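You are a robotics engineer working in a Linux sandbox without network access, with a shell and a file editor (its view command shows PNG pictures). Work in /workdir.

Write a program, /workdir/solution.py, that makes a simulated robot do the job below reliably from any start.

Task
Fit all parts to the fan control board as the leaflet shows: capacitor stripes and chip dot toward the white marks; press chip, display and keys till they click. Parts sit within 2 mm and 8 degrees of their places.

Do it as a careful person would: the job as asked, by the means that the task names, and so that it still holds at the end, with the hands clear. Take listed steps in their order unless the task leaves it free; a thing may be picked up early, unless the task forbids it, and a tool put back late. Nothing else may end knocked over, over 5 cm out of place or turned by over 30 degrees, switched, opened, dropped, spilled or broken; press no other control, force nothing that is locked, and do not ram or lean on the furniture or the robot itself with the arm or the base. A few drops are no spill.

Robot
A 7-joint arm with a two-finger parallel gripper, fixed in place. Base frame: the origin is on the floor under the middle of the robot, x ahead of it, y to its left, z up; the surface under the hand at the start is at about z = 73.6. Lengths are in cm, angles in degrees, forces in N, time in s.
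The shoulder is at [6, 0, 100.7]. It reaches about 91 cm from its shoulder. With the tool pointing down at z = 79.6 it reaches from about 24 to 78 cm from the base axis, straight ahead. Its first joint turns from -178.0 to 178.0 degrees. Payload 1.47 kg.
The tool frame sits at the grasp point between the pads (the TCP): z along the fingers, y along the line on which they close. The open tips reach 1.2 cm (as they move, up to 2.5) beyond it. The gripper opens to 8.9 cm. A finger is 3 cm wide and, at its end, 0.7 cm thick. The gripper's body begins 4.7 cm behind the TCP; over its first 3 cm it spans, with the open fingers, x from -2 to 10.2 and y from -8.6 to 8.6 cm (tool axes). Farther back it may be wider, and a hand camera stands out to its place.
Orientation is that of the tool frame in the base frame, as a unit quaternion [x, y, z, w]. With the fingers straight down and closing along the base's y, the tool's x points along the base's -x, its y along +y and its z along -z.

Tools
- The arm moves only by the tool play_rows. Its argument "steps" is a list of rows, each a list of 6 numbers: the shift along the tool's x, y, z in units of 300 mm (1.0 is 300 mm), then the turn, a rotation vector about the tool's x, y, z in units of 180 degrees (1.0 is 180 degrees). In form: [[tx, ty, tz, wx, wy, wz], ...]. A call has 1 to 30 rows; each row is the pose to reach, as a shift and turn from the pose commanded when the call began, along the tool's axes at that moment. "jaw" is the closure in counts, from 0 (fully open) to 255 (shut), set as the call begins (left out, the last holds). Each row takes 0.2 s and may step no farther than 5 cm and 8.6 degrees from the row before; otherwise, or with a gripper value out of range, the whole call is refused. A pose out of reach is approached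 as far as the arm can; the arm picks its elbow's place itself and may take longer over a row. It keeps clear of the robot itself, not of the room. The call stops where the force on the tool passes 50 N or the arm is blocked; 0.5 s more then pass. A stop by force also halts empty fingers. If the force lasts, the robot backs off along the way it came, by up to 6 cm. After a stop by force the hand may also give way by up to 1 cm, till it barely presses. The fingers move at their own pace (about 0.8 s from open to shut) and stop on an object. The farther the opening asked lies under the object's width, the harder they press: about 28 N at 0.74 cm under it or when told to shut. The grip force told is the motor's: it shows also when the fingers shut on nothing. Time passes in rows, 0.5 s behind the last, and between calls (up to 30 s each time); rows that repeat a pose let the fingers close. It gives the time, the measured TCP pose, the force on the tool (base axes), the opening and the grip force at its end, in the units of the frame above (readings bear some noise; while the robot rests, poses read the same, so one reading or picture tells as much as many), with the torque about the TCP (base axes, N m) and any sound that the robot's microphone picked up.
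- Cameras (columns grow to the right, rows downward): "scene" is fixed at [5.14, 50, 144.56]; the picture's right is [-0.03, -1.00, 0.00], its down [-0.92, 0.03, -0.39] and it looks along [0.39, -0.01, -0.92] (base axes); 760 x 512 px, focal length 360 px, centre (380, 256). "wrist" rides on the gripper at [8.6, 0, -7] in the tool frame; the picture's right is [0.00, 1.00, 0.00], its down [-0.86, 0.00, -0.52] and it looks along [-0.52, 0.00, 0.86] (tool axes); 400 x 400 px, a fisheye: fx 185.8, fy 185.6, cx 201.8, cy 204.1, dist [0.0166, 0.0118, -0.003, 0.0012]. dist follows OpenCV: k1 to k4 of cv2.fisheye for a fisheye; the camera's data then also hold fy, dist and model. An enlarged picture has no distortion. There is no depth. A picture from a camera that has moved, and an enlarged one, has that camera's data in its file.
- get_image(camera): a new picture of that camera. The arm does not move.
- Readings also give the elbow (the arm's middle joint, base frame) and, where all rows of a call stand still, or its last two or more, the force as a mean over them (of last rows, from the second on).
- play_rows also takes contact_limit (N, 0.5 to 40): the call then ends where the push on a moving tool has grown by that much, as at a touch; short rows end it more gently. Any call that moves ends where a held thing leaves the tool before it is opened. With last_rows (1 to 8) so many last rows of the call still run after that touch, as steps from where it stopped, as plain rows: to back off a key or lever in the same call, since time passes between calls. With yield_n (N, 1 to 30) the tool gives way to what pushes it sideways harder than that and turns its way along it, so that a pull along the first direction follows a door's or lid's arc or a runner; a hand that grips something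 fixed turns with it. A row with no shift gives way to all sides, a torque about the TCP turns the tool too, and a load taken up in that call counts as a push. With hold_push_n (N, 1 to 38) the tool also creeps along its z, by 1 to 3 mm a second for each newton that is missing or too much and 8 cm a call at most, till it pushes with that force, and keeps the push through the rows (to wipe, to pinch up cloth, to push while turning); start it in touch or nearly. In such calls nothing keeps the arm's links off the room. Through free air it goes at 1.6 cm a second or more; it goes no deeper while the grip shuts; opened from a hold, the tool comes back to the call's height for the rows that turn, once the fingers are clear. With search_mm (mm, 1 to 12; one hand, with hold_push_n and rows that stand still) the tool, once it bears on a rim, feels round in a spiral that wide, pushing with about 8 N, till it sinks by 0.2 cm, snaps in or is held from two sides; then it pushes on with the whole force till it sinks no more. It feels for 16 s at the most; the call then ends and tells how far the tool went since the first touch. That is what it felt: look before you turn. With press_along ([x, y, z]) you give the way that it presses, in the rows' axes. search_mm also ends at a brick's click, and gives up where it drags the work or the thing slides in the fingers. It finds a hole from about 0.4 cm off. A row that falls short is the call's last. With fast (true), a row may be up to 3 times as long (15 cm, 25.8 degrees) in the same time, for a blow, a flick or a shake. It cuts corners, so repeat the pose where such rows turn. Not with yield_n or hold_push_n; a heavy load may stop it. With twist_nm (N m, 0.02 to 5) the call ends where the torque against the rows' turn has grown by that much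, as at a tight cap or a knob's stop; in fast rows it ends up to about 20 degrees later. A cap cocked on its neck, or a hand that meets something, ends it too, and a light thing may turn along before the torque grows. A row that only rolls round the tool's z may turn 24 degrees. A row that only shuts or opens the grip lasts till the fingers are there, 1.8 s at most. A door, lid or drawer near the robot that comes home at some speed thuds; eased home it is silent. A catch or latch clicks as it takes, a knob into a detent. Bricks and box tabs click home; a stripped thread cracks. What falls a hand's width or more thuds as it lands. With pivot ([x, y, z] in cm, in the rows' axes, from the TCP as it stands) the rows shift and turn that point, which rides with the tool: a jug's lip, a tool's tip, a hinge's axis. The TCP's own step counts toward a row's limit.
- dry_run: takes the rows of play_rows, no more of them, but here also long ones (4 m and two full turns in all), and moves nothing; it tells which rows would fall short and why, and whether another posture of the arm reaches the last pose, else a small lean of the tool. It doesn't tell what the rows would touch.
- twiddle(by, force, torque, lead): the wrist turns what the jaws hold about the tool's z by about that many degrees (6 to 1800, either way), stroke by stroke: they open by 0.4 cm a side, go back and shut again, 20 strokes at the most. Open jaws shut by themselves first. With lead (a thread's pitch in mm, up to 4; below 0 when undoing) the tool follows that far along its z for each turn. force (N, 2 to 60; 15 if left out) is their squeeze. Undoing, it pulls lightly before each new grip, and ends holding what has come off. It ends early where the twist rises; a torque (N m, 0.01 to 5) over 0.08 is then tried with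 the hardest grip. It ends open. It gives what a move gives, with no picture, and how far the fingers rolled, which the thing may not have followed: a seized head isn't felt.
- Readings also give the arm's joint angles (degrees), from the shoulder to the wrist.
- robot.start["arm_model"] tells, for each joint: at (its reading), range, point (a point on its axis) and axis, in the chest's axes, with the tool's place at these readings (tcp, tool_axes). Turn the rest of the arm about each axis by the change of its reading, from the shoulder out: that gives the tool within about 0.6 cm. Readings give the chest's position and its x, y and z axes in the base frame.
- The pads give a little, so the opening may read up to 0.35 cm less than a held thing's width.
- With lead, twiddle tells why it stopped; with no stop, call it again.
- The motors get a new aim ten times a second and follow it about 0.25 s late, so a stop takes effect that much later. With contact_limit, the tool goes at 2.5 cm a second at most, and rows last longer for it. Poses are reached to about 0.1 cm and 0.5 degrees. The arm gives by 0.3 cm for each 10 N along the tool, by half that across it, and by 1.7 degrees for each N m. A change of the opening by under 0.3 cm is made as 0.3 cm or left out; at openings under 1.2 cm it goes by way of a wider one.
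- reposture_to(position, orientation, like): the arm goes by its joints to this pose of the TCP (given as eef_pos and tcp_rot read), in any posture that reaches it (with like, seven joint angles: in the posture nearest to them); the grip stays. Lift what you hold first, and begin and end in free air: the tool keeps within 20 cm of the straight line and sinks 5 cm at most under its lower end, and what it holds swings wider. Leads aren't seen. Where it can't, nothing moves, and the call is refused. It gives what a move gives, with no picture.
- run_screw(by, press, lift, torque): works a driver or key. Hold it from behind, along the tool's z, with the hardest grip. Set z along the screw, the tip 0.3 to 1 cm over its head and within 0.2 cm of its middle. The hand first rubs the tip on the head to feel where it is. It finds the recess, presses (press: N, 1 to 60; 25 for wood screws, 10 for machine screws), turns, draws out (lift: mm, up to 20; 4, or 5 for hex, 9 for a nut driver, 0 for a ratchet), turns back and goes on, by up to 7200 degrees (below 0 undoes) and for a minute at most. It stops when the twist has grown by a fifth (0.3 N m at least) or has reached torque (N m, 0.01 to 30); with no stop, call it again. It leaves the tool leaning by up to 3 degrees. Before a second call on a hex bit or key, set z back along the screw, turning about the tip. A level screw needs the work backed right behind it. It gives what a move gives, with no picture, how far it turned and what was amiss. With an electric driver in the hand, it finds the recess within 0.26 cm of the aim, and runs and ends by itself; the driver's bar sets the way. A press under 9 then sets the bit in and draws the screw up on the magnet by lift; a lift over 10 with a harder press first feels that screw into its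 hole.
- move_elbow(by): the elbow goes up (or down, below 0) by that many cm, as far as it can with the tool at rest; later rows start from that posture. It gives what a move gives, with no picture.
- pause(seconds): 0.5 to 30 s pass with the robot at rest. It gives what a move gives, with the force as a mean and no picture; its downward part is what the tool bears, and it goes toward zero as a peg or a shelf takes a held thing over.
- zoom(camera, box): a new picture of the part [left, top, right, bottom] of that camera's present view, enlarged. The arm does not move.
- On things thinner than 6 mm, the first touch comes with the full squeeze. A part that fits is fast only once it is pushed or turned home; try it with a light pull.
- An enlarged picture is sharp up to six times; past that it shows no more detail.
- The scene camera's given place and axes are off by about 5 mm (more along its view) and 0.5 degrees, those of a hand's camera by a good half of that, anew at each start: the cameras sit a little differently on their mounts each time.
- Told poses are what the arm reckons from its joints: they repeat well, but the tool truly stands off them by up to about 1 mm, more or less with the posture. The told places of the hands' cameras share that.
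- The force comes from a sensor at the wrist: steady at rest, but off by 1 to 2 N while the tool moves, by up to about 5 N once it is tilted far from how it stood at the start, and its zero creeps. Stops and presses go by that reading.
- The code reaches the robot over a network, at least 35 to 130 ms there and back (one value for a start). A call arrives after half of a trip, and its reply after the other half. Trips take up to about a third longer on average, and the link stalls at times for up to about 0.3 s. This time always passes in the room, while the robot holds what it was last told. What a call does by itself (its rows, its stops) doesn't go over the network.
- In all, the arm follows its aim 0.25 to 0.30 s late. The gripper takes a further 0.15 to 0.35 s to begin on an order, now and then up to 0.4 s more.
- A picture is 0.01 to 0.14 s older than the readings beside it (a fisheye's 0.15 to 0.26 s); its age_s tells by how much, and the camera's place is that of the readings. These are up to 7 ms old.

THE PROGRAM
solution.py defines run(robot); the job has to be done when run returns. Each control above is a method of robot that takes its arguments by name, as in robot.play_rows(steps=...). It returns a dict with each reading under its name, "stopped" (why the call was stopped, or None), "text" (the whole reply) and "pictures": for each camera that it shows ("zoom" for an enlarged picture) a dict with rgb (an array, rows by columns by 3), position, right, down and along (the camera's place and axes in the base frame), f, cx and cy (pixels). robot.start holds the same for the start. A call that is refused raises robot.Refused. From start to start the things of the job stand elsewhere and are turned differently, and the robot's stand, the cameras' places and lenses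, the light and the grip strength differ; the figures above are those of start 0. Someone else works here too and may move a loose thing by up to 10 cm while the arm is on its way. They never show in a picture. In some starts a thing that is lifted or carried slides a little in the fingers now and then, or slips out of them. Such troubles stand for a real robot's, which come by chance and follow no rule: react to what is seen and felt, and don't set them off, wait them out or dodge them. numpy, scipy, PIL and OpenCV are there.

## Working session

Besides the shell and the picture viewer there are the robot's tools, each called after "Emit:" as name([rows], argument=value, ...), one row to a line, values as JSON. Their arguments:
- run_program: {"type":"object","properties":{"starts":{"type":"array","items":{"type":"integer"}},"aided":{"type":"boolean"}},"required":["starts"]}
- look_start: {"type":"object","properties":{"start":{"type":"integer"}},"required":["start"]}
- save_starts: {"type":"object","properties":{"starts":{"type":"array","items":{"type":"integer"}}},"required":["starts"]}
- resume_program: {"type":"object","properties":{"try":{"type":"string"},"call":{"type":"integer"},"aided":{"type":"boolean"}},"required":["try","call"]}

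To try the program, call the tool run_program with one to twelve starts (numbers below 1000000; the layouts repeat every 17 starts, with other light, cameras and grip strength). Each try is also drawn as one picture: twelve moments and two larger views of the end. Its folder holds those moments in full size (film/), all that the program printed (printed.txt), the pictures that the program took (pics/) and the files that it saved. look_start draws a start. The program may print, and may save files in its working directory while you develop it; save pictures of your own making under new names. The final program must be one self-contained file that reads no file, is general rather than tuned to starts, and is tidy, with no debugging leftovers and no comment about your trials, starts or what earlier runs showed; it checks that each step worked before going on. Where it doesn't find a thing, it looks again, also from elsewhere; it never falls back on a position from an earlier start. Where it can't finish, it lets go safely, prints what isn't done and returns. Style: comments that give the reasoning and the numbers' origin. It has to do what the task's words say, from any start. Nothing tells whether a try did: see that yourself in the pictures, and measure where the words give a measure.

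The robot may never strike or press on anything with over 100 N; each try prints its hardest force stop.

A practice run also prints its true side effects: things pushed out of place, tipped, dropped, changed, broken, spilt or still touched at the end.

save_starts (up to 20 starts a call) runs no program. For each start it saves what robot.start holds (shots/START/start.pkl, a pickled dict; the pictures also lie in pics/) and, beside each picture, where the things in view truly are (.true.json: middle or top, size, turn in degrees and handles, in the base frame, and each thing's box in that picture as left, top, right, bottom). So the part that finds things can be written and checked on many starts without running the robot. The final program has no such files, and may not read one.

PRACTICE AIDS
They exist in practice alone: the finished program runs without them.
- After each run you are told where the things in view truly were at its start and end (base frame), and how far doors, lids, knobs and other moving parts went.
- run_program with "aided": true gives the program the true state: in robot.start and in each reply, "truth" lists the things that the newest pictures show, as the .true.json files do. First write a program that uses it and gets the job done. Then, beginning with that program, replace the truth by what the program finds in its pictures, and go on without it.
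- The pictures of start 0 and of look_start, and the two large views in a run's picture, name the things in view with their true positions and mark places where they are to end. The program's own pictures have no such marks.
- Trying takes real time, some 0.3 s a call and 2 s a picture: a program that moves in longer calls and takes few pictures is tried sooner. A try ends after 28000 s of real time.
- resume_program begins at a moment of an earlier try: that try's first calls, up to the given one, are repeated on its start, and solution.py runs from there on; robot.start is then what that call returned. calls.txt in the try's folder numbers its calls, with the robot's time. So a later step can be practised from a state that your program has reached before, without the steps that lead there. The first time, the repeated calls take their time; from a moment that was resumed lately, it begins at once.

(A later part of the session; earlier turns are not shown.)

```bash
cd /workdir && cat src/00_head.py src/10_geometry.py src/20_models.py src/22_parts.py
```

```text
"""Fits all twenty parts to the fan control board, in the leaflet's order."""

from collections import namedtuple
from functools import cached_property, lru_cache
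from heapq import heappop, heappush
from itertools import product

import cv2
import numpy as np
from scipy import ndimage
from scipy.optimize import least_squares
from scipy.spatial import ConvexHull
from scipy.spatial.transform import Rotation


# ---------------------------------------------------------------------------
# Geometry. Lengths are cm, angles degrees, poses 4 x 4 matrices.
# ---------------------------------------------------------------------------

inv, norm = np.linalg.inv, np.linalg.norm
UP = np.array([0.0, 0.0, 1.0])


def rot(vector):
    return cv2.Rodrigues(np.radians(np.array(vector, float)))[0]


def turns(axis, angles):
    """Rotation matrices about the x, y or z axis (0, 1, 2), one for each angle."""
    a = np.radians(angles)
    i, j = (axis + 1) % 3, (axis + 2) % 3
    R = np.zeros(np.shape(a) + (3, 3))
    R[..., axis, axis] = 1
    R[..., i, i] = R[..., j, j] = np.cos(a)
    R[..., j, i], R[..., i, j] = np.sin(a), -np.sin(a)
    return R


def wrap(angle):
    return (angle + 180) % 360 - 180


def rotvec(matrix):
    return Rotation.from_matrix(matrix[:3, :3]).as_rotvec(degrees=True)


def pose(place=(0, 0, 0), axes=np.eye(3)):
    T = np.eye(4)
    T[:3, :3], T[:3, 3] = axes[:3, :3], place
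    return T


def spin(angle):
    return pose(axes=rot(UP * angle))


def raised(T, height):
    return pose(UP * height) @ T


def apply(T, points):
    return np.asarray(points, float) @ T[:3, :3].T + T[:3, 3]


def unit(v):
    return v / np.maximum(norm(v, axis=-1, keepdims=True), 1e-9)


def heading(v):
    return np.degrees(np.arctan2(v[1], v[0]))


def angle_between(a, b):
    return np.degrees(np.arccos(np.clip(unit(a) @ unit(b), -1, 1)))


def swing(a, b):
    """The shortest turn, as a rotation vector, that takes direction a to b."""
    return unit(np.cross(a, b)) * angle_between(a, b)


def ring(angles):
    a = np.radians(angles)
    return np.stack([np.cos(a), np.sin(a), np.zeros_like(a)], -1)


def grid(*axes):
    return np.stack(np.meshgrid(*axes, indexing="ij"), -1).reshape(-1, len(axes))


def spaced(half, pitch):
    """Middles of equal cells, about one pitch long, that fill -half..half."""
    n = max(1, round(2 * half / pitch))
    return ((np.arange(n) + 0.5) / n * 2 - 1) * half


Solid = namedtuple("Solid", "centre half round colour")


def box(length, width, low, high, colour=None, x=0.0, y=0.0):
    return Solid(np.array([x, y, (low + high) / 2]),
                 np.array([length, width, high - low]) / 2, False, colour)


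def drum(diameter, low, high, colour=None, x=0.0, y=0.0):
    return box(diameter, diameter, low, high, colour, x, y)._replace(round=True)


class Bodies:
    """Placed boxes and drums, for clearances and for lines of sight."""

    def __init__(self, placed):
        """placed: pairs of a pose and the solids that ride on it."""
        rows = [(inv(T @ pose(s.centre)), s) for T, solids in placed for s in solids]
        self.count = len(rows)
        self.frames = np.array([T[:3] for T, _ in rows], np.float32).reshape(-1, 3, 4)
        self.half = np.array([s.half for _, s in rows], np.float32).reshape(-1, 3, 1)
        self.round = np.array([s.round for _, s in rows], bool)

    def local(self, points, some=slice(None)):
        """The points in each solid's frame: solids x 3 x points."""
        frames = self.frames[some]
        return frames[:, :, :3] @ np.asarray(points, np.float32).T + frames[:, :, 3:]

    def distances(self, points, some=slice(None)):
        """Signed distances: solids x points."""
        p, r = self.local(points, some), self.round[some]
        p[r, 0], p[r, 1] = np.hypot(p[r, 0], p[r, 1]), 0
        out = np.abs(p) - self.half[some]
        return np.sqrt((np.maximum(out, 0) ** 2).sum(1)) + np.minimum(out.max(1), 0)

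    def distance(self, points, most=3.0):
        """Each point's distance from the nearest solid, as far as it matters."""
        flat = np.reshape(points, (-1, 3))
        middle = flat.mean(0)
        near = self.distances([middle])[:, 0] < norm(flat - middle, axis=1).max() + most
        return self.distances(flat, near).min(0, initial=most).reshape(np.shape(points)[:-1])

    def entries(self, eye, points, grow=0.0):
        """Where the lines from the eye (0) to the points (1) enter each solid."""
        start = self.local([eye])
        way = self.local(points) - start + 1e-7
        half = self.half + grow
        a, b = (-half - start) / way, (half - start) / way
        enter, leave = np.minimum(a, b), np.maximum(a, b)
        r = self.round
        if r.any():
            s, w = start[r, :2], way[r, :2]
            speed = (w * w).sum(1, keepdims=True)
            nearest = -(s * w).sum(1, keepdims=True) / speed
            room = half[r, :1] ** 2 - ((s + nearest * w) ** 2).sum(1, keepdims=True)
            span = np.sign(room) * np.sqrt(np.abs(room) / speed)
            enter[r, :2], leave[r, :2] = nearest - span, nearest + span
        enter, leave = enter.max(1), leave.min(1)
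        return np.where((enter < leave) & (enter > 0), enter, np.inf)

    def hide(self, eye, points, grow=0.0):
        return (self.entries(eye, points, grow) < 1).any(0)


# ---------------------------------------------------------------------------
# Shapes. A part's frame lies in the middle of the face that it sits on, z up, pins
# below; x runs along the board, toward the white marks, once the part is fitted.
# ---------------------------------------------------------------------------

PIN_LENGTH, PIN_RADIUS = 0.5, 0.045
BEVEL = 0.015  # edges are rounded, so they show this far inside


def surface(solid, pitch, rim=True):
    """Points over a solid's faces; with rim, its edges and corners are among them."""
    def steps(half):
        if rim:
            return np.linspace(-half, half, int(np.ceil(2 * half / pitch)) + 1)
        return spaced(half, pitch)

    x, y, z = solid.half
    ends = grid(steps(x), steps(y), (-z, z))
    if solid.round:
        around = ring(spaced(180, min(np.degrees(pitch / x), 90))) * x
        faces = [ends[norm(ends[:, :2], axis=1) < 0.85 * x]] + [around + UP * h for h in steps(z)]
    else:
        faces = [ends, grid((-x, x), steps(y), steps(z)), grid(steps(x), (-y, y), steps(z))]
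    return np.unique(np.vstack(faces).round(4), axis=0) + solid.centre


class Shape:
    """Boxes and drums with marks on them, and the edges that these show a camera."""

    def __init__(self, name, solids, pins=(), discs=(), lines=(), prints=(), stripe=0,
                 period=180, hull=None, pitch=0.13):
        """pins: x, y. discs: x, radius (on the top). lines: pairs of points.
        prints: points and their shades, for marks that tell which way round the part is.
        stripe: half angle of a stripe on the +x side.
        period: the turn about z after which the part fits again (0: any turn).
        hull: the solids that fingers meet, where these differ from those seen.
        pitch: the spacing of points along the edges.
        """
        self.name, self.solids, self.pitch = name, solids, pitch
        self.prints, self.stripe, self.period = prints, stripe, period
        self.pins = [drum(2 * PIN_RADIUS, -PIN_LENGTH, 0, None, x, y) for x, y in pins]
        self.hull = (hull or solids) + self.pins
        self.round = solids[0].round
        self.half = np.max([np.abs(s.centre[:2]) + s.half[:2] for s in solids], 0)
        self.height = max(s.centre[2] + s.half[2] for s in solids)
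        self.foot = min(s.centre[2] - s.half[2] for s in self.hull)
        self.middle = UP * self.height / 2
        self.radius = np.hypot(self.half[0] if self.round else norm(self.half),
                               self.height / 2 - self.foot)
        self.bodies = Bodies([(pose(), solids)])
        edges = [self.real_edges(s) for s in solids] + [self.line(a, b) for a, b in lines]
        for x, radius in discs:
            out = ring(spaced(180, np.degrees(pitch / radius)))
            edges.append((out * radius + [x, 0, self.height], np.cross(UP, out)))
        self.points, self.tangents = (np.vstack(e) for e in zip(*edges))

    def line(self, a, b, pitch=None):
        a, b = np.array(a, float), np.array(b, float)
        steps = spaced(norm(b - a) / 2, pitch or self.pitch)[:, None]
        return (a + b) / 2 + steps * unit(b - a), np.ones_like(steps) * unit(b - a)

    def real_edges(self, solid):
        """Points and tangents on a solid's edges, save those buried or flush in its like."""
        rows = []
        if solid.round:
            out = ring(spaced(180, np.degrees(self.pitch / solid.half[0])))
            rows = [((n + side * UP) * solid.half, n, side * UP) for n in out for side in (-1, 1)]
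        else:
            for k, s, t in product(range(3), (-1, 1), (-1, 1)):
                along, n, m = np.roll(np.eye(3), -k, 0) * [[1], [s], [t]]
                rows += [((n + m) * solid.half + along * d, n, m)
                         for d in spaced(solid.half[k], self.pitch)]
        points, n, m = (np.array(column) for column in zip(*rows))
        points = points + solid.centre
        colours = np.array([str(s.colour) for s in self.solids])
        around = []
        for s, t in ((1, 1), (1, -1), (-1, 1)):
            d = self.bodies.distances(points + 0.01 * (s * n + t * m))
            around.append(np.where(d.min(0) < 0, colours[d.argmin(0)], ""))
        filled = (np.array(around) != "").sum(0)
        flush = (filled == 1) & (np.array(around) == str(solid.colour)).any(0)
        keep = (filled < 3) & ~flush
        points -= BEVEL * (n + m) * (filled == 0)[:, None]
        return points[keep], np.cross(n, m)[keep]

    def limbs(self, solid, eye, pitch=None, short=0.0):
        """The two lines along which a drum's side turns away from the eye."""
        toward = (eye - solid.centre)[:2]
        off = np.degrees(np.arccos(min(1.0, solid.half[0] / (norm(toward) + 1e-9))))
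        sides = solid.centre + ring(heading(toward) + np.array([-off, off])) * solid.half[0]
        return [self.line(p - UP * (solid.half[2] - short), p + UP * solid.half[2], pitch)
                for p in sides]

    def edges(self, X, eye, pins_only=False):
        """Points and tangents (base frame) of the edges that the part shows at pose X."""
        eye = apply(inv(X), eye)
        edges = [e for pin in self.pins for e in self.limbs(pin, eye, 0.07, short=0.15)]
        if not pins_only:
            edges.append((self.points, self.tangents))
            edges += [e for s in self.solids if s.round for e in self.limbs(s, eye)]
            for p in ring(np.array([-1, 1]) * self.stripe) * self.half[0] if self.stripe else ():
                if angle_between(p, (eye - p) * [1, 1, 0]) < 70:
                    edges.append(self.line(p + 0.3 * UP, p + (self.height - 0.1) * UP))
        points, tangents = (np.vstack(e) for e in zip(*edges))
        seen = ~self.bodies.hide(eye, points, -BEVEL - 0.008)
        return apply(X, points[seen]), tangents[seen] @ X[:3, :3].T

    @cached_property
    def skin(self):
        """Points spread over the faces, and the name of the colour at each."""
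        faces = [(surface(s, 2.2 * self.pitch, rim=False), s.colour) for s in self.solids]
        points = np.vstack([p for p, _ in faces])
        colours = np.concatenate([[colour] * len(p) for p, colour in faces]).astype(object)
        if self.stripe:
            top = points[:, 2] > self.height - 0.01
            colours[(np.abs(heading(points.T)) < self.stripe) | top] = "silver"
        outer = self.bodies.distance(points) > -0.01
        return points[outer], colours[outer]

    @cached_property
    def rests(self):
        """Poses in which the part stays on a level floor, each with the tilt that upsets it."""
        corners = []
        for s in self.hull:
            flat = ring(spaced(180, 15)) if s.round else grid((-1, 1), (-1, 1), [0])
            corners += [s.centre + (flat * (s.half[0] > PIN_RADIUS) + side * UP) * s.half
                        for side in (-1, 1)]
        corners = np.vstack(corners) - self.middle
        found = []
        for face in np.unique(ConvexHull(corners).equations.round(4), axis=0):
            R = rot(swing(face[:3] + [0, 1e-6, 0], -UP))
            foot = corners[np.abs(corners @ face[:3] + face[3]) < 0.002] @ R[:2].T
            upset = heading([-face[3], -ConvexHull(foot).equations[:, 2].max()])
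            if upset > 6:
                found.append((pose(-UP * face[3] - R @ self.middle, R), upset))
        return found


# ---------------------------------------------------------------------------
# The kit. Sizes and places were measured in calibrated close-up pictures.
# ---------------------------------------------------------------------------

def pair(spacing):
    return [(-spacing / 2, 0), (spacing / 2, 0)]


def lettering(z, *rows):
    """Light print on a top, in cells of 0.04 x 0.084 cm."""
    xs, ys = spaced(0.02 * len(rows[0]), 0.04), 0.03 - spaced(0.042 * len(rows), 0.084)
    shades = np.array([[" .+#".index(cell) for cell in row] for row in rows])
    return grid(xs, ys, [z]), shades.T.ravel()


def capacitor(name, diameter, height, spacing, colour):
    """A can with a silver top, a dark cross on that, and a light stripe."""
    radius, stripe = diameter / 2, 35
    out = ring(spaced(180, 4))
    sleeve = np.vstack([out * radius * r + UP * height * h
                        for r, h in ((1, 0.3), (1, 0.8), (0.8, 1), (0.9, 1))])
    top = np.vstack([out * radius * r + UP * height for r in (0.35, 0.5)])
    cross = -np.exp(-((np.abs(top[:, 0]) - np.abs(top[:, 1])) / 0.05) ** 2)
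    return Shape(name, [drum(diameter - 0.02, 0, height, colour)], pair(spacing),
                 discs=[(0, 0.71 * radius)], stripe=stripe, period=360,
                 prints=[(sleeve, np.abs(heading(sleeve.T)) < stripe), (top, cross)])


def chip():
    ends = np.vstack([ring(spaced(180, 20)) * 0.15 + [x, 0, 0.5] for x in (-1.45, 1.45)])
    body = box(3.7, 1.42, 0, 0.5, "black")
    return Shape("chip", [body], discs=[(-1.45, 0.24)], prints=[(ends, ends[:, 0] < 0)],
                 period=360, hull=[body, box(3.4, 1.4, -0.4, 0)])


def display():
    frame = [[-1.2, -0.9, 0.8], [1.2, -0.9, 0.8], [1.2, 0.9, 0.8], [-1.2, 0.9, 0.8]]
    digits = [([s * x, -0.6, 0.8], [s * x, 0.6, 0.8]) for s in (-1, 1) for x in (0.8, 0.93)]
    body = box(2.5, 1.9, 0, 0.8, "white")
    return Shape("display", [body, box(2.4, 1.8, 0.76, 0.815, "glass")], period=360,
                 lines=[*zip(frame, np.roll(frame, 1, 0)), *digits],
                 hull=[body, box(2.2, 1.6, -0.4, 0)])


CHIP, DISPLAY = chip(), display()
WHITE_KEY = Shape("white key", [drum(1.23, 0, 1.1, "white")], period=0)
RED_KEY = Shape("red key", [drum(1.5, 0, 1.1, "red")], period=0)
TERMINAL = Shape(
    "terminal strip",
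    [box(2.4, 1.2, 0, 1.05, "green")]
    + [box(0.11, 1.2, 1.05, 1.5, "green", x=0.762 * k) for k in (-1.5, -0.5, 0.5, 1.5)]
    + [drum(0.55, 1.05, 1.32, "metal", x=0.762 * k) for k in (-1, 0, 1)],
    [(0.762 * k, 0) for k in (-1, 0, 1)], hull=[box(2.4, 1.2, 0, 1.5)])
BUZZER = Shape("buzzer", [drum(1.7, 0, 1.2, "black")], pair(0.76), discs=[(0, 0.15)])
RELAY = Shape(
    "relay", [box(1.9, 1.55, 0, 1.55, "blue")], [(-0.65, 0), (0.65, 0.5), (0.65, -0.5)],
    period=360, prints=[lettering(1.55, "   ... ....   .. ..    ..  ...     ..   ",
                                        "  .+#+.#++#. .#+.++  .+#+ +#.#+    ##.  ",
                                        "   .#+ ..#+   +#+#.    #+.#+ ++   +#++  ",
                                        "   .#+ +#+    .##+     #+.#+ #+   ##+#. ",
                                        "   .+.+##+.    +#.     ++ +#+#.  .+. +. ")])
PURPLE = capacitor("purple capacitor", 1.25, 2.0, 0.52, "purple")
BROWN = capacitor("brown capacitor", 1.6, 2.6, 0.75, "brown")
CHOKE = Shape(
    "choke",
    [drum(1.5, 0, 0.3, "iron"), drum(1.44, 0.3, 1.6, "copper"), drum(1.5, 1.6, 1.9, "iron")],
    pair(0.75), hull=[drum(1.5, 0, 1.9)])
YELLOW = Shape("yellow capacitor", [box(2.6, 1.1, 0, 1.9, "yellow")], pair(2.25))
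GREY = Shape("grey capacitor", [box(3.2, 1.4, 0, 2.4, "grey")], pair(2.75))
COOLER = Shape(
    "cooler",
    [box(2.3, 0.23, 0, 2.5, "metal")]
    + [box(0.11, 1.6, 0, 2.5, "metal", x=0.365 * k) for k in range(-3, 4)],
    pair(1.8), hull=[box(2.3, 1.6, 0, 2.5)])
TRANSFORMER = Shape(
    "transformer",
    [box(3.0, 2.6, 0, 0.45, "black"), box(3.2, 1.2, 0.45, 2.8, "iron"),
     box(2.0, 2.55, 0.45, 2.3, "yellow")],
    [(-1.0, -0.9), (1.0, -0.9), (-0.5, 0.9), (0.5, 0.9)], period=360,
    prints=[lettering(2.8, "    .++.  .++.  .++.   .+  +.        .+. .+++.   .+. .+.   ",
                           "   .+ .#..+ .#..#  #.  .#..#.   .   .+#+.+#.+#+  .#+ +#.   ",
                           "     .+.   .+. +#  #+   #++#    .     #+   .++    .#.++    ",
                           "    ++.   ++.  +#  #+   +##+          #+  .#+      ###.    ",
                           "   .##++ .##++  +##+    .##.   .+.    ++ .##++.    +#+     ")])
PARTS = [DISPLAY, CHIP, WHITE_KEY, RED_KEY, TERMINAL, BUZZER, RELAY, PURPLE, BROWN, CHOKE,
         YELLOW, GREY, COOLER, TRANSFORMER]
CLICKING = (DISPLAY, CHIP, WHITE_KEY, RED_KEY)

# The leaflet's steps 2 to 10: each part with its seat in the board's frame. That frame lies
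# in the middle of the board's top, x toward the keys, y toward the transformer's row.
STEPS = [
    [(DISPLAY, (-10.3, -3.6, 0.45)), (CHIP, (-5.4, -3.6, 0.45))],
    [(WHITE_KEY, (x, -3.6, 0.37)) for x in (5.1, 7.8, 10.5)] + [(RED_KEY, (2.2, -3.6, 0.37))],
    [(TERMINAL, (-10.3, 3.6, 0)), (BUZZER, (-1.2, -3.6, 0))],
    [(RELAY, (x, 0, 0)) for x in (-10.3, -6.8, -3.3)],
    [(PURPLE, (x, 0, 0)) for x in (7.1, 10.2)],
    [(BROWN, (x, -0.2, 0)) for x in (0.3, 3.8)],
    [(CHOKE, (-2.7, 3.6, 0)), (YELLOW, (-6.3, 3.6, 0))],
    [(GREY, (10.2, 3.6, 0)), (COOLER, (5.8, 3.6, 0))],
    [(TRANSFORMER, (1.3, 3.6, 0))],
]
SEATS = [entry for step in STEPS for entry in step]
HOLES = np.array([seat + pin.centre * [1, 1, 0] for shape, seat in SEATS for pin in shape.pins])
WHITE_MARKS = np.array([np.add(seat, [0.45, side * 0.5, 0]) for shape, seat in SEATS
                        if shape.stripe for side in (-1, 1)])

BOARD_HEIGHT = 3.2
BOARD = Shape(
    "board",
    [box(25, 11, -0.2, 0, "board"), box(28.4, 13.2, -BOARD_HEIGHT, -2.75, "metal")]
    + [box(1.45, 11.9, -2.75, 0.14, "black", x=x) for x in (-13.22, 13.22)]
    + [drum(0.95, 0.14, 0.5, "metal", x, y) for x in (-13.27, 13.27) for y in (-4.5, 4.5)]
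    + [box(2.6, 2, 0, 0.45, "black", -10.3, -3.6), box(3.9, 2, 0, 0.45, "black", -5.4, -3.6)]
    + [solid for x in (2.2, 5.1, 7.8, 10.5) for solid in
       (box(1.2, 1.2, 0, 0.37, "metal", x, -3.6), drum(0.45, 0.37, 0.75, "yellow", x, -3.6))],
    pitch=0.6)
BOARD.hull.append(box(23, 0.3, 0, 0.22, y=-1.9))  # the row of small resistors
PAD = Shape("pad", [box(16.45, 22, 0.4, 1.4, "foam"), box(17.2, 22.8, 0, 0.4, "black")], pitch=0.6)
# The leaflet's frame lies in its face, at the middle of its foot; it leans 30 degrees back.
LEAFLET = Shape("leaflet", [box(42.2, 30, -0.1, 0, "white", y=15)], pitch=0.9,
                lines=[([x, 0.8, 0], [x, 27.2, 0]) for x in (-10.1, 0, 10.1)]
                + [([-20, y, 0], [20, y, 0]) for y in (0.8, 9.6, 18.4, 27.2)],
                hull=[box(42.6, 30.6, -1.0, 0.1, y=15)])
LEAFLET_STAND = [box(43, 20.5, 0, 0.4, y=10), box(30, 10, 0, 14, y=14)]
LEAFLET_STANCE = pose(UP * 0.3, rot([60, 0, 0]))
TABLE = Shape("table", [box(144, 79, -3, 0, "wood")], pitch=1.5)
# The table stands in a corner of the room.
WALLS = [box(10, 300, -50, 150, x=76), box(300, 10, -50, 150, y=43.5)]
```

```bash
cd /workdir && cat src/25_hand.py src/30_view.py src/40_fit.py src/50_arm.py src/55_eyes.py
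```

```text
# ---------------------------------------------------------------------------
# The robot's own body
# ---------------------------------------------------------------------------

# From the robot's arm model, with all joints at zero.
SHOULDER = np.array([6.0, 0.0, 100.7])
UPPER_ARM, FOREARM, WRIST = np.array([[5.25, 0, 29.3], [-7.75, 0, 34.25], [-7.6, 0, 24.65]])
LOWEST, HIGHEST = np.array([[-175, -116, -175, -3, -175, -95, -175],
                            [175, 118, 175, 181, 175, 178, 175]])
# The wrist camera in the tool frame, as its pictures tell it.
MOUNT = pose([8.61, -0.02, -7.02], rot([0, -31.13, 0]) @ rot(UP * 90))
FULL_WIDTH = 8.87
FINGER_WIDTH, FINGER_END = 3.0, 0.7
PAD_SETBACK = 0.1  # the rubber ends this far short of the tip


def tip_reach(width):
    """How far the tips stand past the TCP; measured by touching the table."""
    return np.interp(width, [0, 1.2, 2.4, 3.4, 4.4, FULL_WIDTH], [2.44, 2.52, 2.54, 2.5, 2.41, 1.2])


def hand_solids(width):
    """Finger ends, the rest of the gripper and the camera; measured in side views."""
    tip = tip_reach(width)
    knuckle = np.interp(width, [0, 3, FULL_WIDTH], [5.8, 6.4, 8.6]) - width / 2

    def both(thickness, low, high, length=FINGER_WIDTH):
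        return [box(length, thickness, low, high, y=s * (width + thickness) / 2) for s in (-1, 1)]

    ends = both(FINGER_END, tip - 1.7, tip) + both(1.15, tip - 3.6, tip - 1.7)
    gripper = (both(2.4, tip - 5.2, tip - 3.6) + both(3.6, tip - 7, tip - 5.2)
               + both(knuckle, -9, tip - 7, 3.6)
               + [box(4, 9.6, -8, -4.7), box(7.4, 9.6, -15, -8), box(3, 3.3, -12.7, -8.7, x=-4)])
    camera = [box(2.6, 2.6, -9.4, -6.4, x=9.1), box(6, 1.6, -14, -8.6, x=6.5)]
    return ends, gripper, camera


@lru_cache(maxsize=None)
def hand_points(width):
    """Points over the finger ends and over all else, finely enough to catch a part's corner."""
    ends, gripper, camera = hand_solids(width)
    return (np.vstack([surface(s, p) for s, p in zip(ends, (0.35, 0.35, 0.6, 0.6))]),
            np.vstack([surface(s, 1.5) for s in gripper + camera]))


def forward(joints):
    """The tool's pose, and centres and radii of balls that enclose the arm's links."""
    q = joints
    upper = turns(2, q[0]) @ turns(1, q[1]) @ turns(2, q[2])
    fore = upper @ turns(1, q[3])
    last = fore @ turns(2, q[4]) @ turns(1, q[5])
    elbow = SHOULDER + upper @ UPPER_ARM
    wrist = elbow + fore @ FOREARM
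    tool = pose(wrist + last @ WRIST, last @ turns(2, q[6] + 180))
    balls = np.vstack([elbow, wrist - np.outer([0, 7, 14, 21, 28], fore[:, 2]),
                       apply(tool, np.outer([-17, -21, -25], UP))])
    return tool, balls, np.array([7, 6.5, 5.5, 5.5, 5.5, 5.5, 5.5, 4.8, 4.8])


def postures(tool, rolls):
    """The arm's postures for a tool pose, two for each angle of the last joint, and their strain.

    The last joint's angle places the wrist, its distance from the shoulder gives the
    elbow's angle, and the other joints follow in closed form.
    """
    def pitch(v):
        return np.degrees(np.arctan2(v[..., 0], v[..., 2]))

    q7 = np.repeat(rolls, 2)
    last = tool[:3, :3] @ turns(2, -q7 - 180)
    back = (SHOULDER - tool[:3, 3]) @ last + WRIST
    a, b = norm(UPPER_ARM), norm(FOREARM)
    bend = np.degrees(np.arccos(np.clip(((back ** 2).sum(1) - a * a - b * b) / (2 * a * b), -1, 1)))
    q4 = bend + pitch(UPPER_ARM) - pitch(FOREARM)
    plain = -FOREARM - UPPER_ARM @ turns(1, q4)
    sine = -back[:, 1] / plain[:, 0]
    q5 = np.degrees(np.arcsin(np.clip(sine, -1, 1)))
    q5[1::2] = 180 - q5[1::2]
    plain[:, 0] *= np.cos(np.radians(q5))
    q6 = pitch(plain) - pitch(back)
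    upper = last @ turns(1, -q6) @ turns(2, -q5) @ turns(1, -q4)
    sign = -np.sign(upper[:, 2, 0])
    q = wrap(np.c_[heading(upper[:, :, 2].T * sign), sign * angle_between(upper[:, :, 2], UP),
                   heading([-upper[:, 2, 0] * sign, upper[:, 2, 1] * sign]), q4, q5, q6, q7])
    room = np.minimum(q - LOWEST, HIGHEST - q).min(1)
    # Least strain: the elbow straight above, the wrist not flipped, no joint near its stop.
    strain = (2 * np.abs(upper[:, 2, 1]) + np.abs(q[:, 2]) / 200 + (q[:, 4] / 170) ** 4
              + np.exp(-room / 8) + np.exp(-bend / 12))
    able = (np.abs(sine) < 1) & (bend > 12) & (room > 3) & (upper[:, 2, 2] > -0.2)
    return q, np.where(able & (np.abs(upper[:, 2, 1]) < 0.6), strain, np.inf)


def best_posture(tool, fine=False):
    q, strain = postures(tool, np.arange(-171.0, 172, 2))
    if fine:
        q, strain = postures(tool, q[strain.argmin(), 6] + np.linspace(-2, 2, 81))
    return q[strain.argmin()], strain.min()


def body_gap(bodies, tool, width, joints):
    """The least distance of the gripper (less its finger ends), camera and arm from the bodies."""
    _, balls, radii = forward(joints)
    return min(bodies.distance(apply(tool, hand_points(round(width, 1))[1])).min(),
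               (bodies.distance(balls, 10.0) - radii).min() + 0.5)


def finger_gap(bodies, tool, width):
    return bodies.distance(apply(tool, hand_points(round(width, 1))[0])).min()


# ---------------------------------------------------------------------------
# Pictures
# ---------------------------------------------------------------------------

def camera_pose(picture):
    u, _, v = np.linalg.svd(np.array([picture[k] for k in ("right", "down", "along")]).T)
    return pose(picture["position"], u @ v)


def to_pixels(lens, p):
    """Camera-frame points to array indices (the told centres count from the corner)."""
    if lens.get("model") == "fisheye":
        radius = np.hypot(p[..., 0], p[..., 1]) + 1e-9
        angle = np.arctan2(radius, p[..., 2])
        gain = angle * np.polyval([*lens["dist"][::-1], 1], angle ** 2) / radius
    else:
        gain = 1 / np.maximum(p[..., 2], 1e-3)
    return (p[..., :2] * gain[..., None] * [lens["f"], lens.get("fy", lens["f"])]
            + [lens["cx"] - 0.5, lens["cy"] - 0.5])


def sample(image, pixels):
    """Bilinear samples at a two-dimensional array of pixel places."""
    return cv2.remap(image, pixels.astype(np.float32), None, cv2.INTER_LINEAR,
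                     borderMode=cv2.BORDER_REPLICATE)


def blur(image, sigma):
    return cv2.GaussianBlur(image, (0, 0), sigma)


def tones(rgb):
    """Log brightness, log red/green and log blue/green: shade changes only the first."""
    r, g, b = np.moveaxis(np.log(np.asarray(rgb, np.float32) + 12), -1, 0)
    return np.stack([(r + g + b) / 3, r - g, b - g], -1)


class View:
    """A white-balanced picture, its camera, and the hand that blocks part of it."""

    # Brightness and two colour differences; the latter weigh more, as shadows lack them.
    OPPONENT = np.array([[0.33, 0.34, 0.33], [1.0, -1.0, 0.0], [-0.4, -0.4, 0.8]], np.float32)

    def __init__(self, rgb, lens, camera, hand, valid=None):
        self.rgb, self.lens, self.hand = rgb, lens, hand
        self.valid = np.ones(rgb.shape[:2], bool) if valid is None else valid
        self.set_camera(camera)

    def set_camera(self, camera):
        self.camera, self.eye, self.inverse = camera, camera[:3, 3], inv(camera)

    def project(self, points):
        return to_pixels(self.lens, apply(self.inverse, points))

    def rays(self, pixels):
        flat = (np.asarray(pixels) + 0.5 - [self.lens["cx"], self.lens["cy"]]) / self.lens["f"]
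        return flat @ self.camera[:3, :2].T + self.camera[:3, 2]

    def on_plane(self, pixels, height):
        rays = self.rays(pixels)
        return self.eye + rays * (height - self.eye[2]) / rays[..., 2:]

    def scale(self, point):
        """Pixels per cm at a point."""
        return self.lens["f"] / max(apply(self.inverse, point)[2], 1.0)

    def shows(self, points, others=None):
        """Which points lie in the picture, clear of the hand and of other bodies."""
        rows, columns = self.valid.shape
        u, v = np.round(np.clip(self.project(points), -1, 9999)).astype(int).T
        seen = (u > 1) & (v > 1) & (u < columns - 2) & (v < rows - 2)
        seen[seen] = self.valid[v[seen], u[seen]]
        for bodies, grow in ((self.hand, 0.0), (others, -0.04)):
            if bodies is not None and bodies.count and seen.any():
                seen[seen] = ~bodies.hide(self.eye, points[seen], grow)
        return seen

    @cached_property
    def open(self):
        """The pixels that look past the hand, the picture's border left out."""
        n = len(self.rgb)
        points = self.eye + 30 * self.rays(grid(range(2, n, 4), range(2, n, 4))[:, ::-1])
        free = ~self.hand.hide(self.eye, points, 0.3).reshape(n // 4, -1)
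        return ndimage.binary_erosion(np.kron(free, np.ones((4, 4))), iterations=2)

    def from_above(self, centre, half, scale):
        """The same picture as if the camera had looked straight down.

        A square of the level plane through the centre fills it at the given pixels
        per cm, so a thing that slides on that plane only shifts in the picture.
        """
        n = 2 * round(half * scale) + 1
        offset = (self.eye - centre) * scale
        lens = {"f": offset[2], "cx": n / 2 + offset[0], "cy": n / 2 - offset[1]}
        flat = View(np.zeros((n, n, 3)), lens, pose(self.eye, rot([180, 0, 0])), None)
        points = flat.on_plane(grid(range(n), range(n))[:, ::-1], centre[2])
        shrink = self.lens["f"] / norm(self.eye - centre) / scale
        source = blur(self.rgb, 0.4 * shrink) if shrink > 1.3 else self.rgb
        flat.rgb = sample(source, self.project(points).reshape(n, n, 2))
        coarse = points.reshape(n, n, 3)[1::3, 1::3]
        seen = self.shows(coarse.reshape(-1, 3)).reshape(coarse.shape[:2]).astype(np.uint8)
        flat.valid = cv2.erode(cv2.resize(seen, (n, n)), np.ones((5, 5))) > 0
        return flat

    @cached_property
    def slopes(self):
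        """Entries xx, xy and yy of the colour gradient's outer product."""
        image = blur(self.rgb @ self.OPPONENT.T, 0.8)
        dx, dy = (cv2.Scharr(image, cv2.CV_32F, *way, scale=1 / 32) for way in ((1, 0), (0, 1)))
        return np.stack([(dx * dx).sum(2), (dx * dy).sum(2), (dy * dy).sum(2)], -1)

    @cached_property
    def grain(self):
        """The gradient that noise and plain texture give."""
        strength = np.sqrt(self.slopes[..., 0] + self.slopes[..., 2])[self.valid]
        return max(np.percentile(strength, 40), 0.4) if strength.size else 1.0

    def slope_across(self, pixels, normals):
        """Gradient along each row's normal, less what belongs to edges that run otherwise."""
        xx, xy, yy = np.moveaxis(sample(self.slopes, pixels), -1, 0)
        nx, ny = normals.T[:, :, None]
        across = np.maximum(xx * nx * nx + 2 * xy * nx * ny + yy * ny * ny, 0)
        return np.sqrt(across) * (across / (xx + yy + 1e-6)) ** 2


# ---------------------------------------------------------------------------
# Fitting shapes to pictures
# ---------------------------------------------------------------------------

def trace_edges(view, points, tangents, reach):
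    """Look across each expected edge for a real one, mostly within reach (cm).

    Gives the normals in the picture, the offsets along them in pixels, and how
    clear each edge is (0 to 1).
    """
    pixels = view.project(points)
    normals = unit(view.project(points + 0.01 * tangents) - pixels) @ [[0, 1], [-1, 0]]
    sigma = max(reach * view.scale(points[0]), 1.0)
    steps = np.arange(-np.ceil(2.5 * sigma), np.ceil(2.5 * sigma) + 1)
    slope = view.slope_across(pixels[:, None] + steps[:, None] * normals[:, None], normals)
    clear = slope ** 2 / (slope ** 2 + (2.5 * view.grain) ** 2)
    peak = (slope[:, 1:-1] >= slope[:, :-2]) & (slope[:, 1:-1] > slope[:, 2:])
    best = (peak * (clear * np.exp(-0.5 * (steps / sigma) ** 2))[:, 1:-1]).argmax(1)
    rows = np.arange(len(points))
    a, b, c = (slope[rows, best + k] for k in range(3))
    offsets = steps[best + 1] + np.clip((c - a) / (2 * (2 * b - a - c) + 1e-6), -0.5, 0.5)
    return normals, offsets, clear[rows, best + 1] * peak[rows, best], sigma


def seen_edges(shape, X, views, others, marks_only=False):
    for view in views:
        points, tangents = shape.edges(X, view.eye, marks_only)
        seen = view.shows(points, others)
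        if seen.sum() > 2:
            yield view, points[seen], tangents[seen]


def edge_support(shape, X, views, others=None, marks_only=False):
    """For each edge point that should be visible: how well the pictures bear it out."""
    found = [np.zeros(0)]
    for view, points, tangents in seen_edges(shape, X, views, others, marks_only):
        _, offsets, clear, sigma = trace_edges(view, points, tangents, 0.27 * shape.pitch)
        found.append(clear * np.exp(-0.5 * (offsets / sigma) ** 2))
    return np.concatenate(found)


def refine(shape, X, views, slack, axes=np.eye(3), others=None, reach=0.1):
    """Pull a pose onto the edges in the pictures.

    slack: how far the pose may plausibly be off, as three shifts and three turns
    about the given axes. A round part may also roll freely about its own axis.
    """
    slack = np.r_[slack[:3], np.radians(slack[3:]), 0.2 if shape.round and shape.period else 1e-6]
    total = np.zeros(7)
    for reach in np.geomspace(reach, 0.2 * shape.pitch, 7):
        middle = apply(X, shape.middle)
        rows = []
        for view, points, tangents in seen_edges(shape, X, views, others):
            normals, offsets, clear, sigma = trace_edges(view, points, tangents, reach)
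            moved = view.project(points + 0.01 * np.eye(3)[:, None]) - view.project(points)
            push = (moved * normals).sum(2).T / 0.01
            lever = np.cross(points - middle, push)
            rows.append(np.c_[np.c_[push @ axes, lever @ axes, lever @ X[:3, 2], offsets] / sigma,
                              clear])
        if not rows:
            break
        rows = np.vstack(rows)
        slopes, offsets, clear = rows[:, :7], rows[:, 7], rows[:, 8]
        step = np.zeros(7)
        for _ in range(4):
            weighted = slopes.T * clear / (1 + 2 * (offsets - slopes @ step) ** 2)
            step = np.linalg.solve(weighted @ slopes + np.diag(slack ** -2.0),
                                   weighted @ offsets - total / slack ** 2)
        total += step
        X = (pose(middle + axes @ step[:3], rot(np.degrees(axes @ step[3:6]))) @ pose(-middle)
             @ X @ spin(np.degrees(step[6])))
    return X


# ---------------------------------------------------------------------------
# Moving
# ---------------------------------------------------------------------------

class Trouble(Exception):
    """A step did not work; whoever catches this looks again and tries anew."""


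def leaning(azimuth, lean=0.0, twist=0.0):
    """Tool axes that point down and outward by the lean; untwisted, the camera is outermost."""
    return turns(2, azimuth) @ turns(1, -lean) @ turns(2, twist) @ turns(0, 180)


def azimuth_of(point):
    return heading(point - SHOULDER)


class Arm:
    """The robot's controls and its newest readings."""

    def __init__(self, robot):
        self.robot = robot
        self.load = np.zeros((0, 3))  # points over the held part, in the tool frame
        self.note(robot.start)

    def note(self, reply):
        """Keep a reply's readings; tells whether its call ran to the end."""
        self.tool = pose(reply["eef_pos"], Rotation.from_quat(reply["tcp_rot"]).as_matrix())
        self.joints, self.width = np.array(reply["joint angles"]), reply["width"]
        self.force = np.array(reply.get("mean force", reply["wrist_force"]))
        self.heard, self.stopped = str(reply.get("heard", "")), reply.get("stopped")
        return not self.stopped

    @property
    def tip(self):
        return apply(self.tool, UP * tip_reach(self.width))

    def shift(self, way=0 * UP, turn=0 * UP, pace=2.5, rest=2, width=None, **options):
        """A straight move in base axes, at pace cm a row; rest rows let the arm settle."""
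        count = min(int(max(norm(way) / pace, norm(turn) / 5)) + 1, 30 - rest)
        shares = np.arange(1, count + 1) / count
        if "contact_limit" not in options:
            shares = np.sin(shares * np.pi / 2)
        if width is not None:
            options["jaw"] = int(np.clip(round(255 * (1 - width / FULL_WIDTH)), 0, 255))
        row = np.r_[way @ self.tool[:3, :3] / 30, turn @ self.tool[:3, :3] / 180]
        steps = np.outer(np.r_[shares, np.ones(rest)], row).tolist()
        return self.note(self.robot.play_rows(steps=steps, **options))

    def move(self, goal, **options):
        return self.shift(goal[:3, 3] - self.tool[:3, 3], rotvec(goal @ inv(self.tool)), **options)

    def set_width(self, width):
        self.shift(width=width, rest=1)

    def touch(self, way, force=3.0):
        """Creep along the way; tells whether something was met. A stop acts 0.25 s late, which
        at 0.5 cm/s adds 4 N."""
        return not self.shift(way, pace=0.1, contact_limit=force)

    def gap(self, bodies, joints):
        tool = forward(joints)[0]
        load = bodies.distance(apply(tool, self.load)).min() if len(self.load) else np.inf
        return min(body_gap(bodies, tool, self.width, joints),
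                   finger_gap(bodies, tool, self.width), load)

    def route(self, goal, bodies):
        """Postures to pass through so that turning the joints evenly keeps clear of the bodies."""
        first, (last, strain) = self.joints, best_posture(goal, fine=True)
        if np.isinf(strain):
            raise Trouble("the arm does not reach there")
        needed = min(2.0, 0.7 * self.gap(bodies, first) - 0.1, 0.7 * self.gap(bodies, last) - 0.1)
        stops = [first, last]
        for tool, joints in ((self.tool, first), (goal, last)):
            inward = -ring(azimuth_of(tool[:3, 3]))
            for way in (6 * UP, 12 * UP + 6 * inward):
                posture, strain = best_posture(pose(way) @ tool)
                stops += [posture] * bool(np.isfinite(strain))
            # Drawn in, 30 cm over the table, the hand is free to turn any way.
            stops += [np.array([joints[0], -20, 0, 120, 0, 80, q[6]]) for q in (first, last)]
        queue, reached = [(0.0, [0])], set()
        while queue:
            cost, path = heappop(queue)
            if path[-1] in reached:
                continue
            if len(path) > 1:
                a, b = stops[path[-2]], stops[path[-1]]
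                between = np.linspace(a, b, int(np.abs(b - a).max() / 2.5) + 3)[1:]
                if any(self.gap(bodies, q) < needed for q in between):
                    continue
            if path[-1] == 1:
                return [stops[k] for k in path[1:]]
            reached.add(path[-1])
            for k, stop in enumerate(stops):
                heappush(queue, (cost + 100 + norm(stop - stops[path[-1]]), path + [k]))
        raise Trouble("no free way leads there")

    def turn_joints(self, joints):
        """The robot goes straight by its joints only if the tool keeps near the straight line
        (20 cm, and 5 cm under it), so wide swings are halved."""
        goal = forward(joints)[0]
        ends = np.array([self.tool[:3, 3], goal[:3, 3]])
        way = np.array([forward(q)[0][:3, 3] for q in np.linspace(self.joints, joints, 9)])
        if (norm(way - np.linspace(*ends, 9), axis=1).max() > 17
                or way[:, 2].min() < ends[:, 2].min() - 4):
            self.turn_joints((self.joints + joints) / 2)
            self.turn_joints(joints)
        elif not self.note(self.robot.reposture_to(
                position=goal[:3, 3].tolist(), like=joints.tolist(),
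                orientation=Rotation.from_matrix(goal[:3, :3]).as_quat().tolist())):
            raise Trouble(f"stopped on the way ({self.stopped})")

    def travel(self, goal, bodies):
        for joints in self.route(goal, bodies):
            self.turn_joints(joints)


class Eyes:
    """The wrist camera, with its mounting error and colour cast taken out once known."""

    SHARPEST = 33  # half the side of the box that is enlarged six times

    def __init__(self, arm):
        self.arm = arm
        self.lens = arm.robot.get_image(camera="wrist")["pictures"]["wrist"]
        self.error, self.gains = pose(), np.ones(3, np.float32)

    def zoom(self, corners):
        corners = np.clip(np.round(corners), 0, 400).astype(int).tolist()
        picture = self.arm.robot.zoom(camera="wrist", box=corners)["pictures"]["zoom"]
        ends, gripper, _ = hand_solids(self.arm.width)
        return View(picture["rgb"] * self.gains, picture, camera_pose(picture) @ self.error,
                    Bodies([(self.arm.tool, ends + gripper)]))

    def frames(self, tool, point):
        """Whether the camera has the point well inside its picture, above the finger tips."""
        u, v = to_pixels(self.lens, apply(inv(tool @ MOUNT), point)) - 200
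        return v < 0 and np.hypot(u, v) < 155

    def look(self, point, half):
        """An enlarged view that reaches at least half (cm) to each side of a point."""
        p = apply(inv(self.arm.tool @ MOUNT @ self.error), point)
        reach = max(self.SHARPEST, self.lens["f"] * np.arctan(half / norm(p)))
        centre = np.clip(to_pixels(self.lens, p), 10, 390)
        return self.zoom(np.r_[centre - reach, centre + reach])

    def vantage(self, eye, point, bodies, twists=(0, 45, -45, 90, -90, 140, -140)):
        """A free tool pose that puts the camera at the eye with the point in view, or None."""
        for twist, lean in product(twists, (0, 15, 30, 45)):
            axes = leaning(azimuth_of(point), lean, twist)
            tool = pose(eye - axes @ MOUNT[:3, 3], axes)
            if self.frames(tool, point):
                joints, strain = best_posture(tool)
                if strain < 1.5 and self.arm.gap(bodies, joints) > 2.0:
                    return tool
        return None
```

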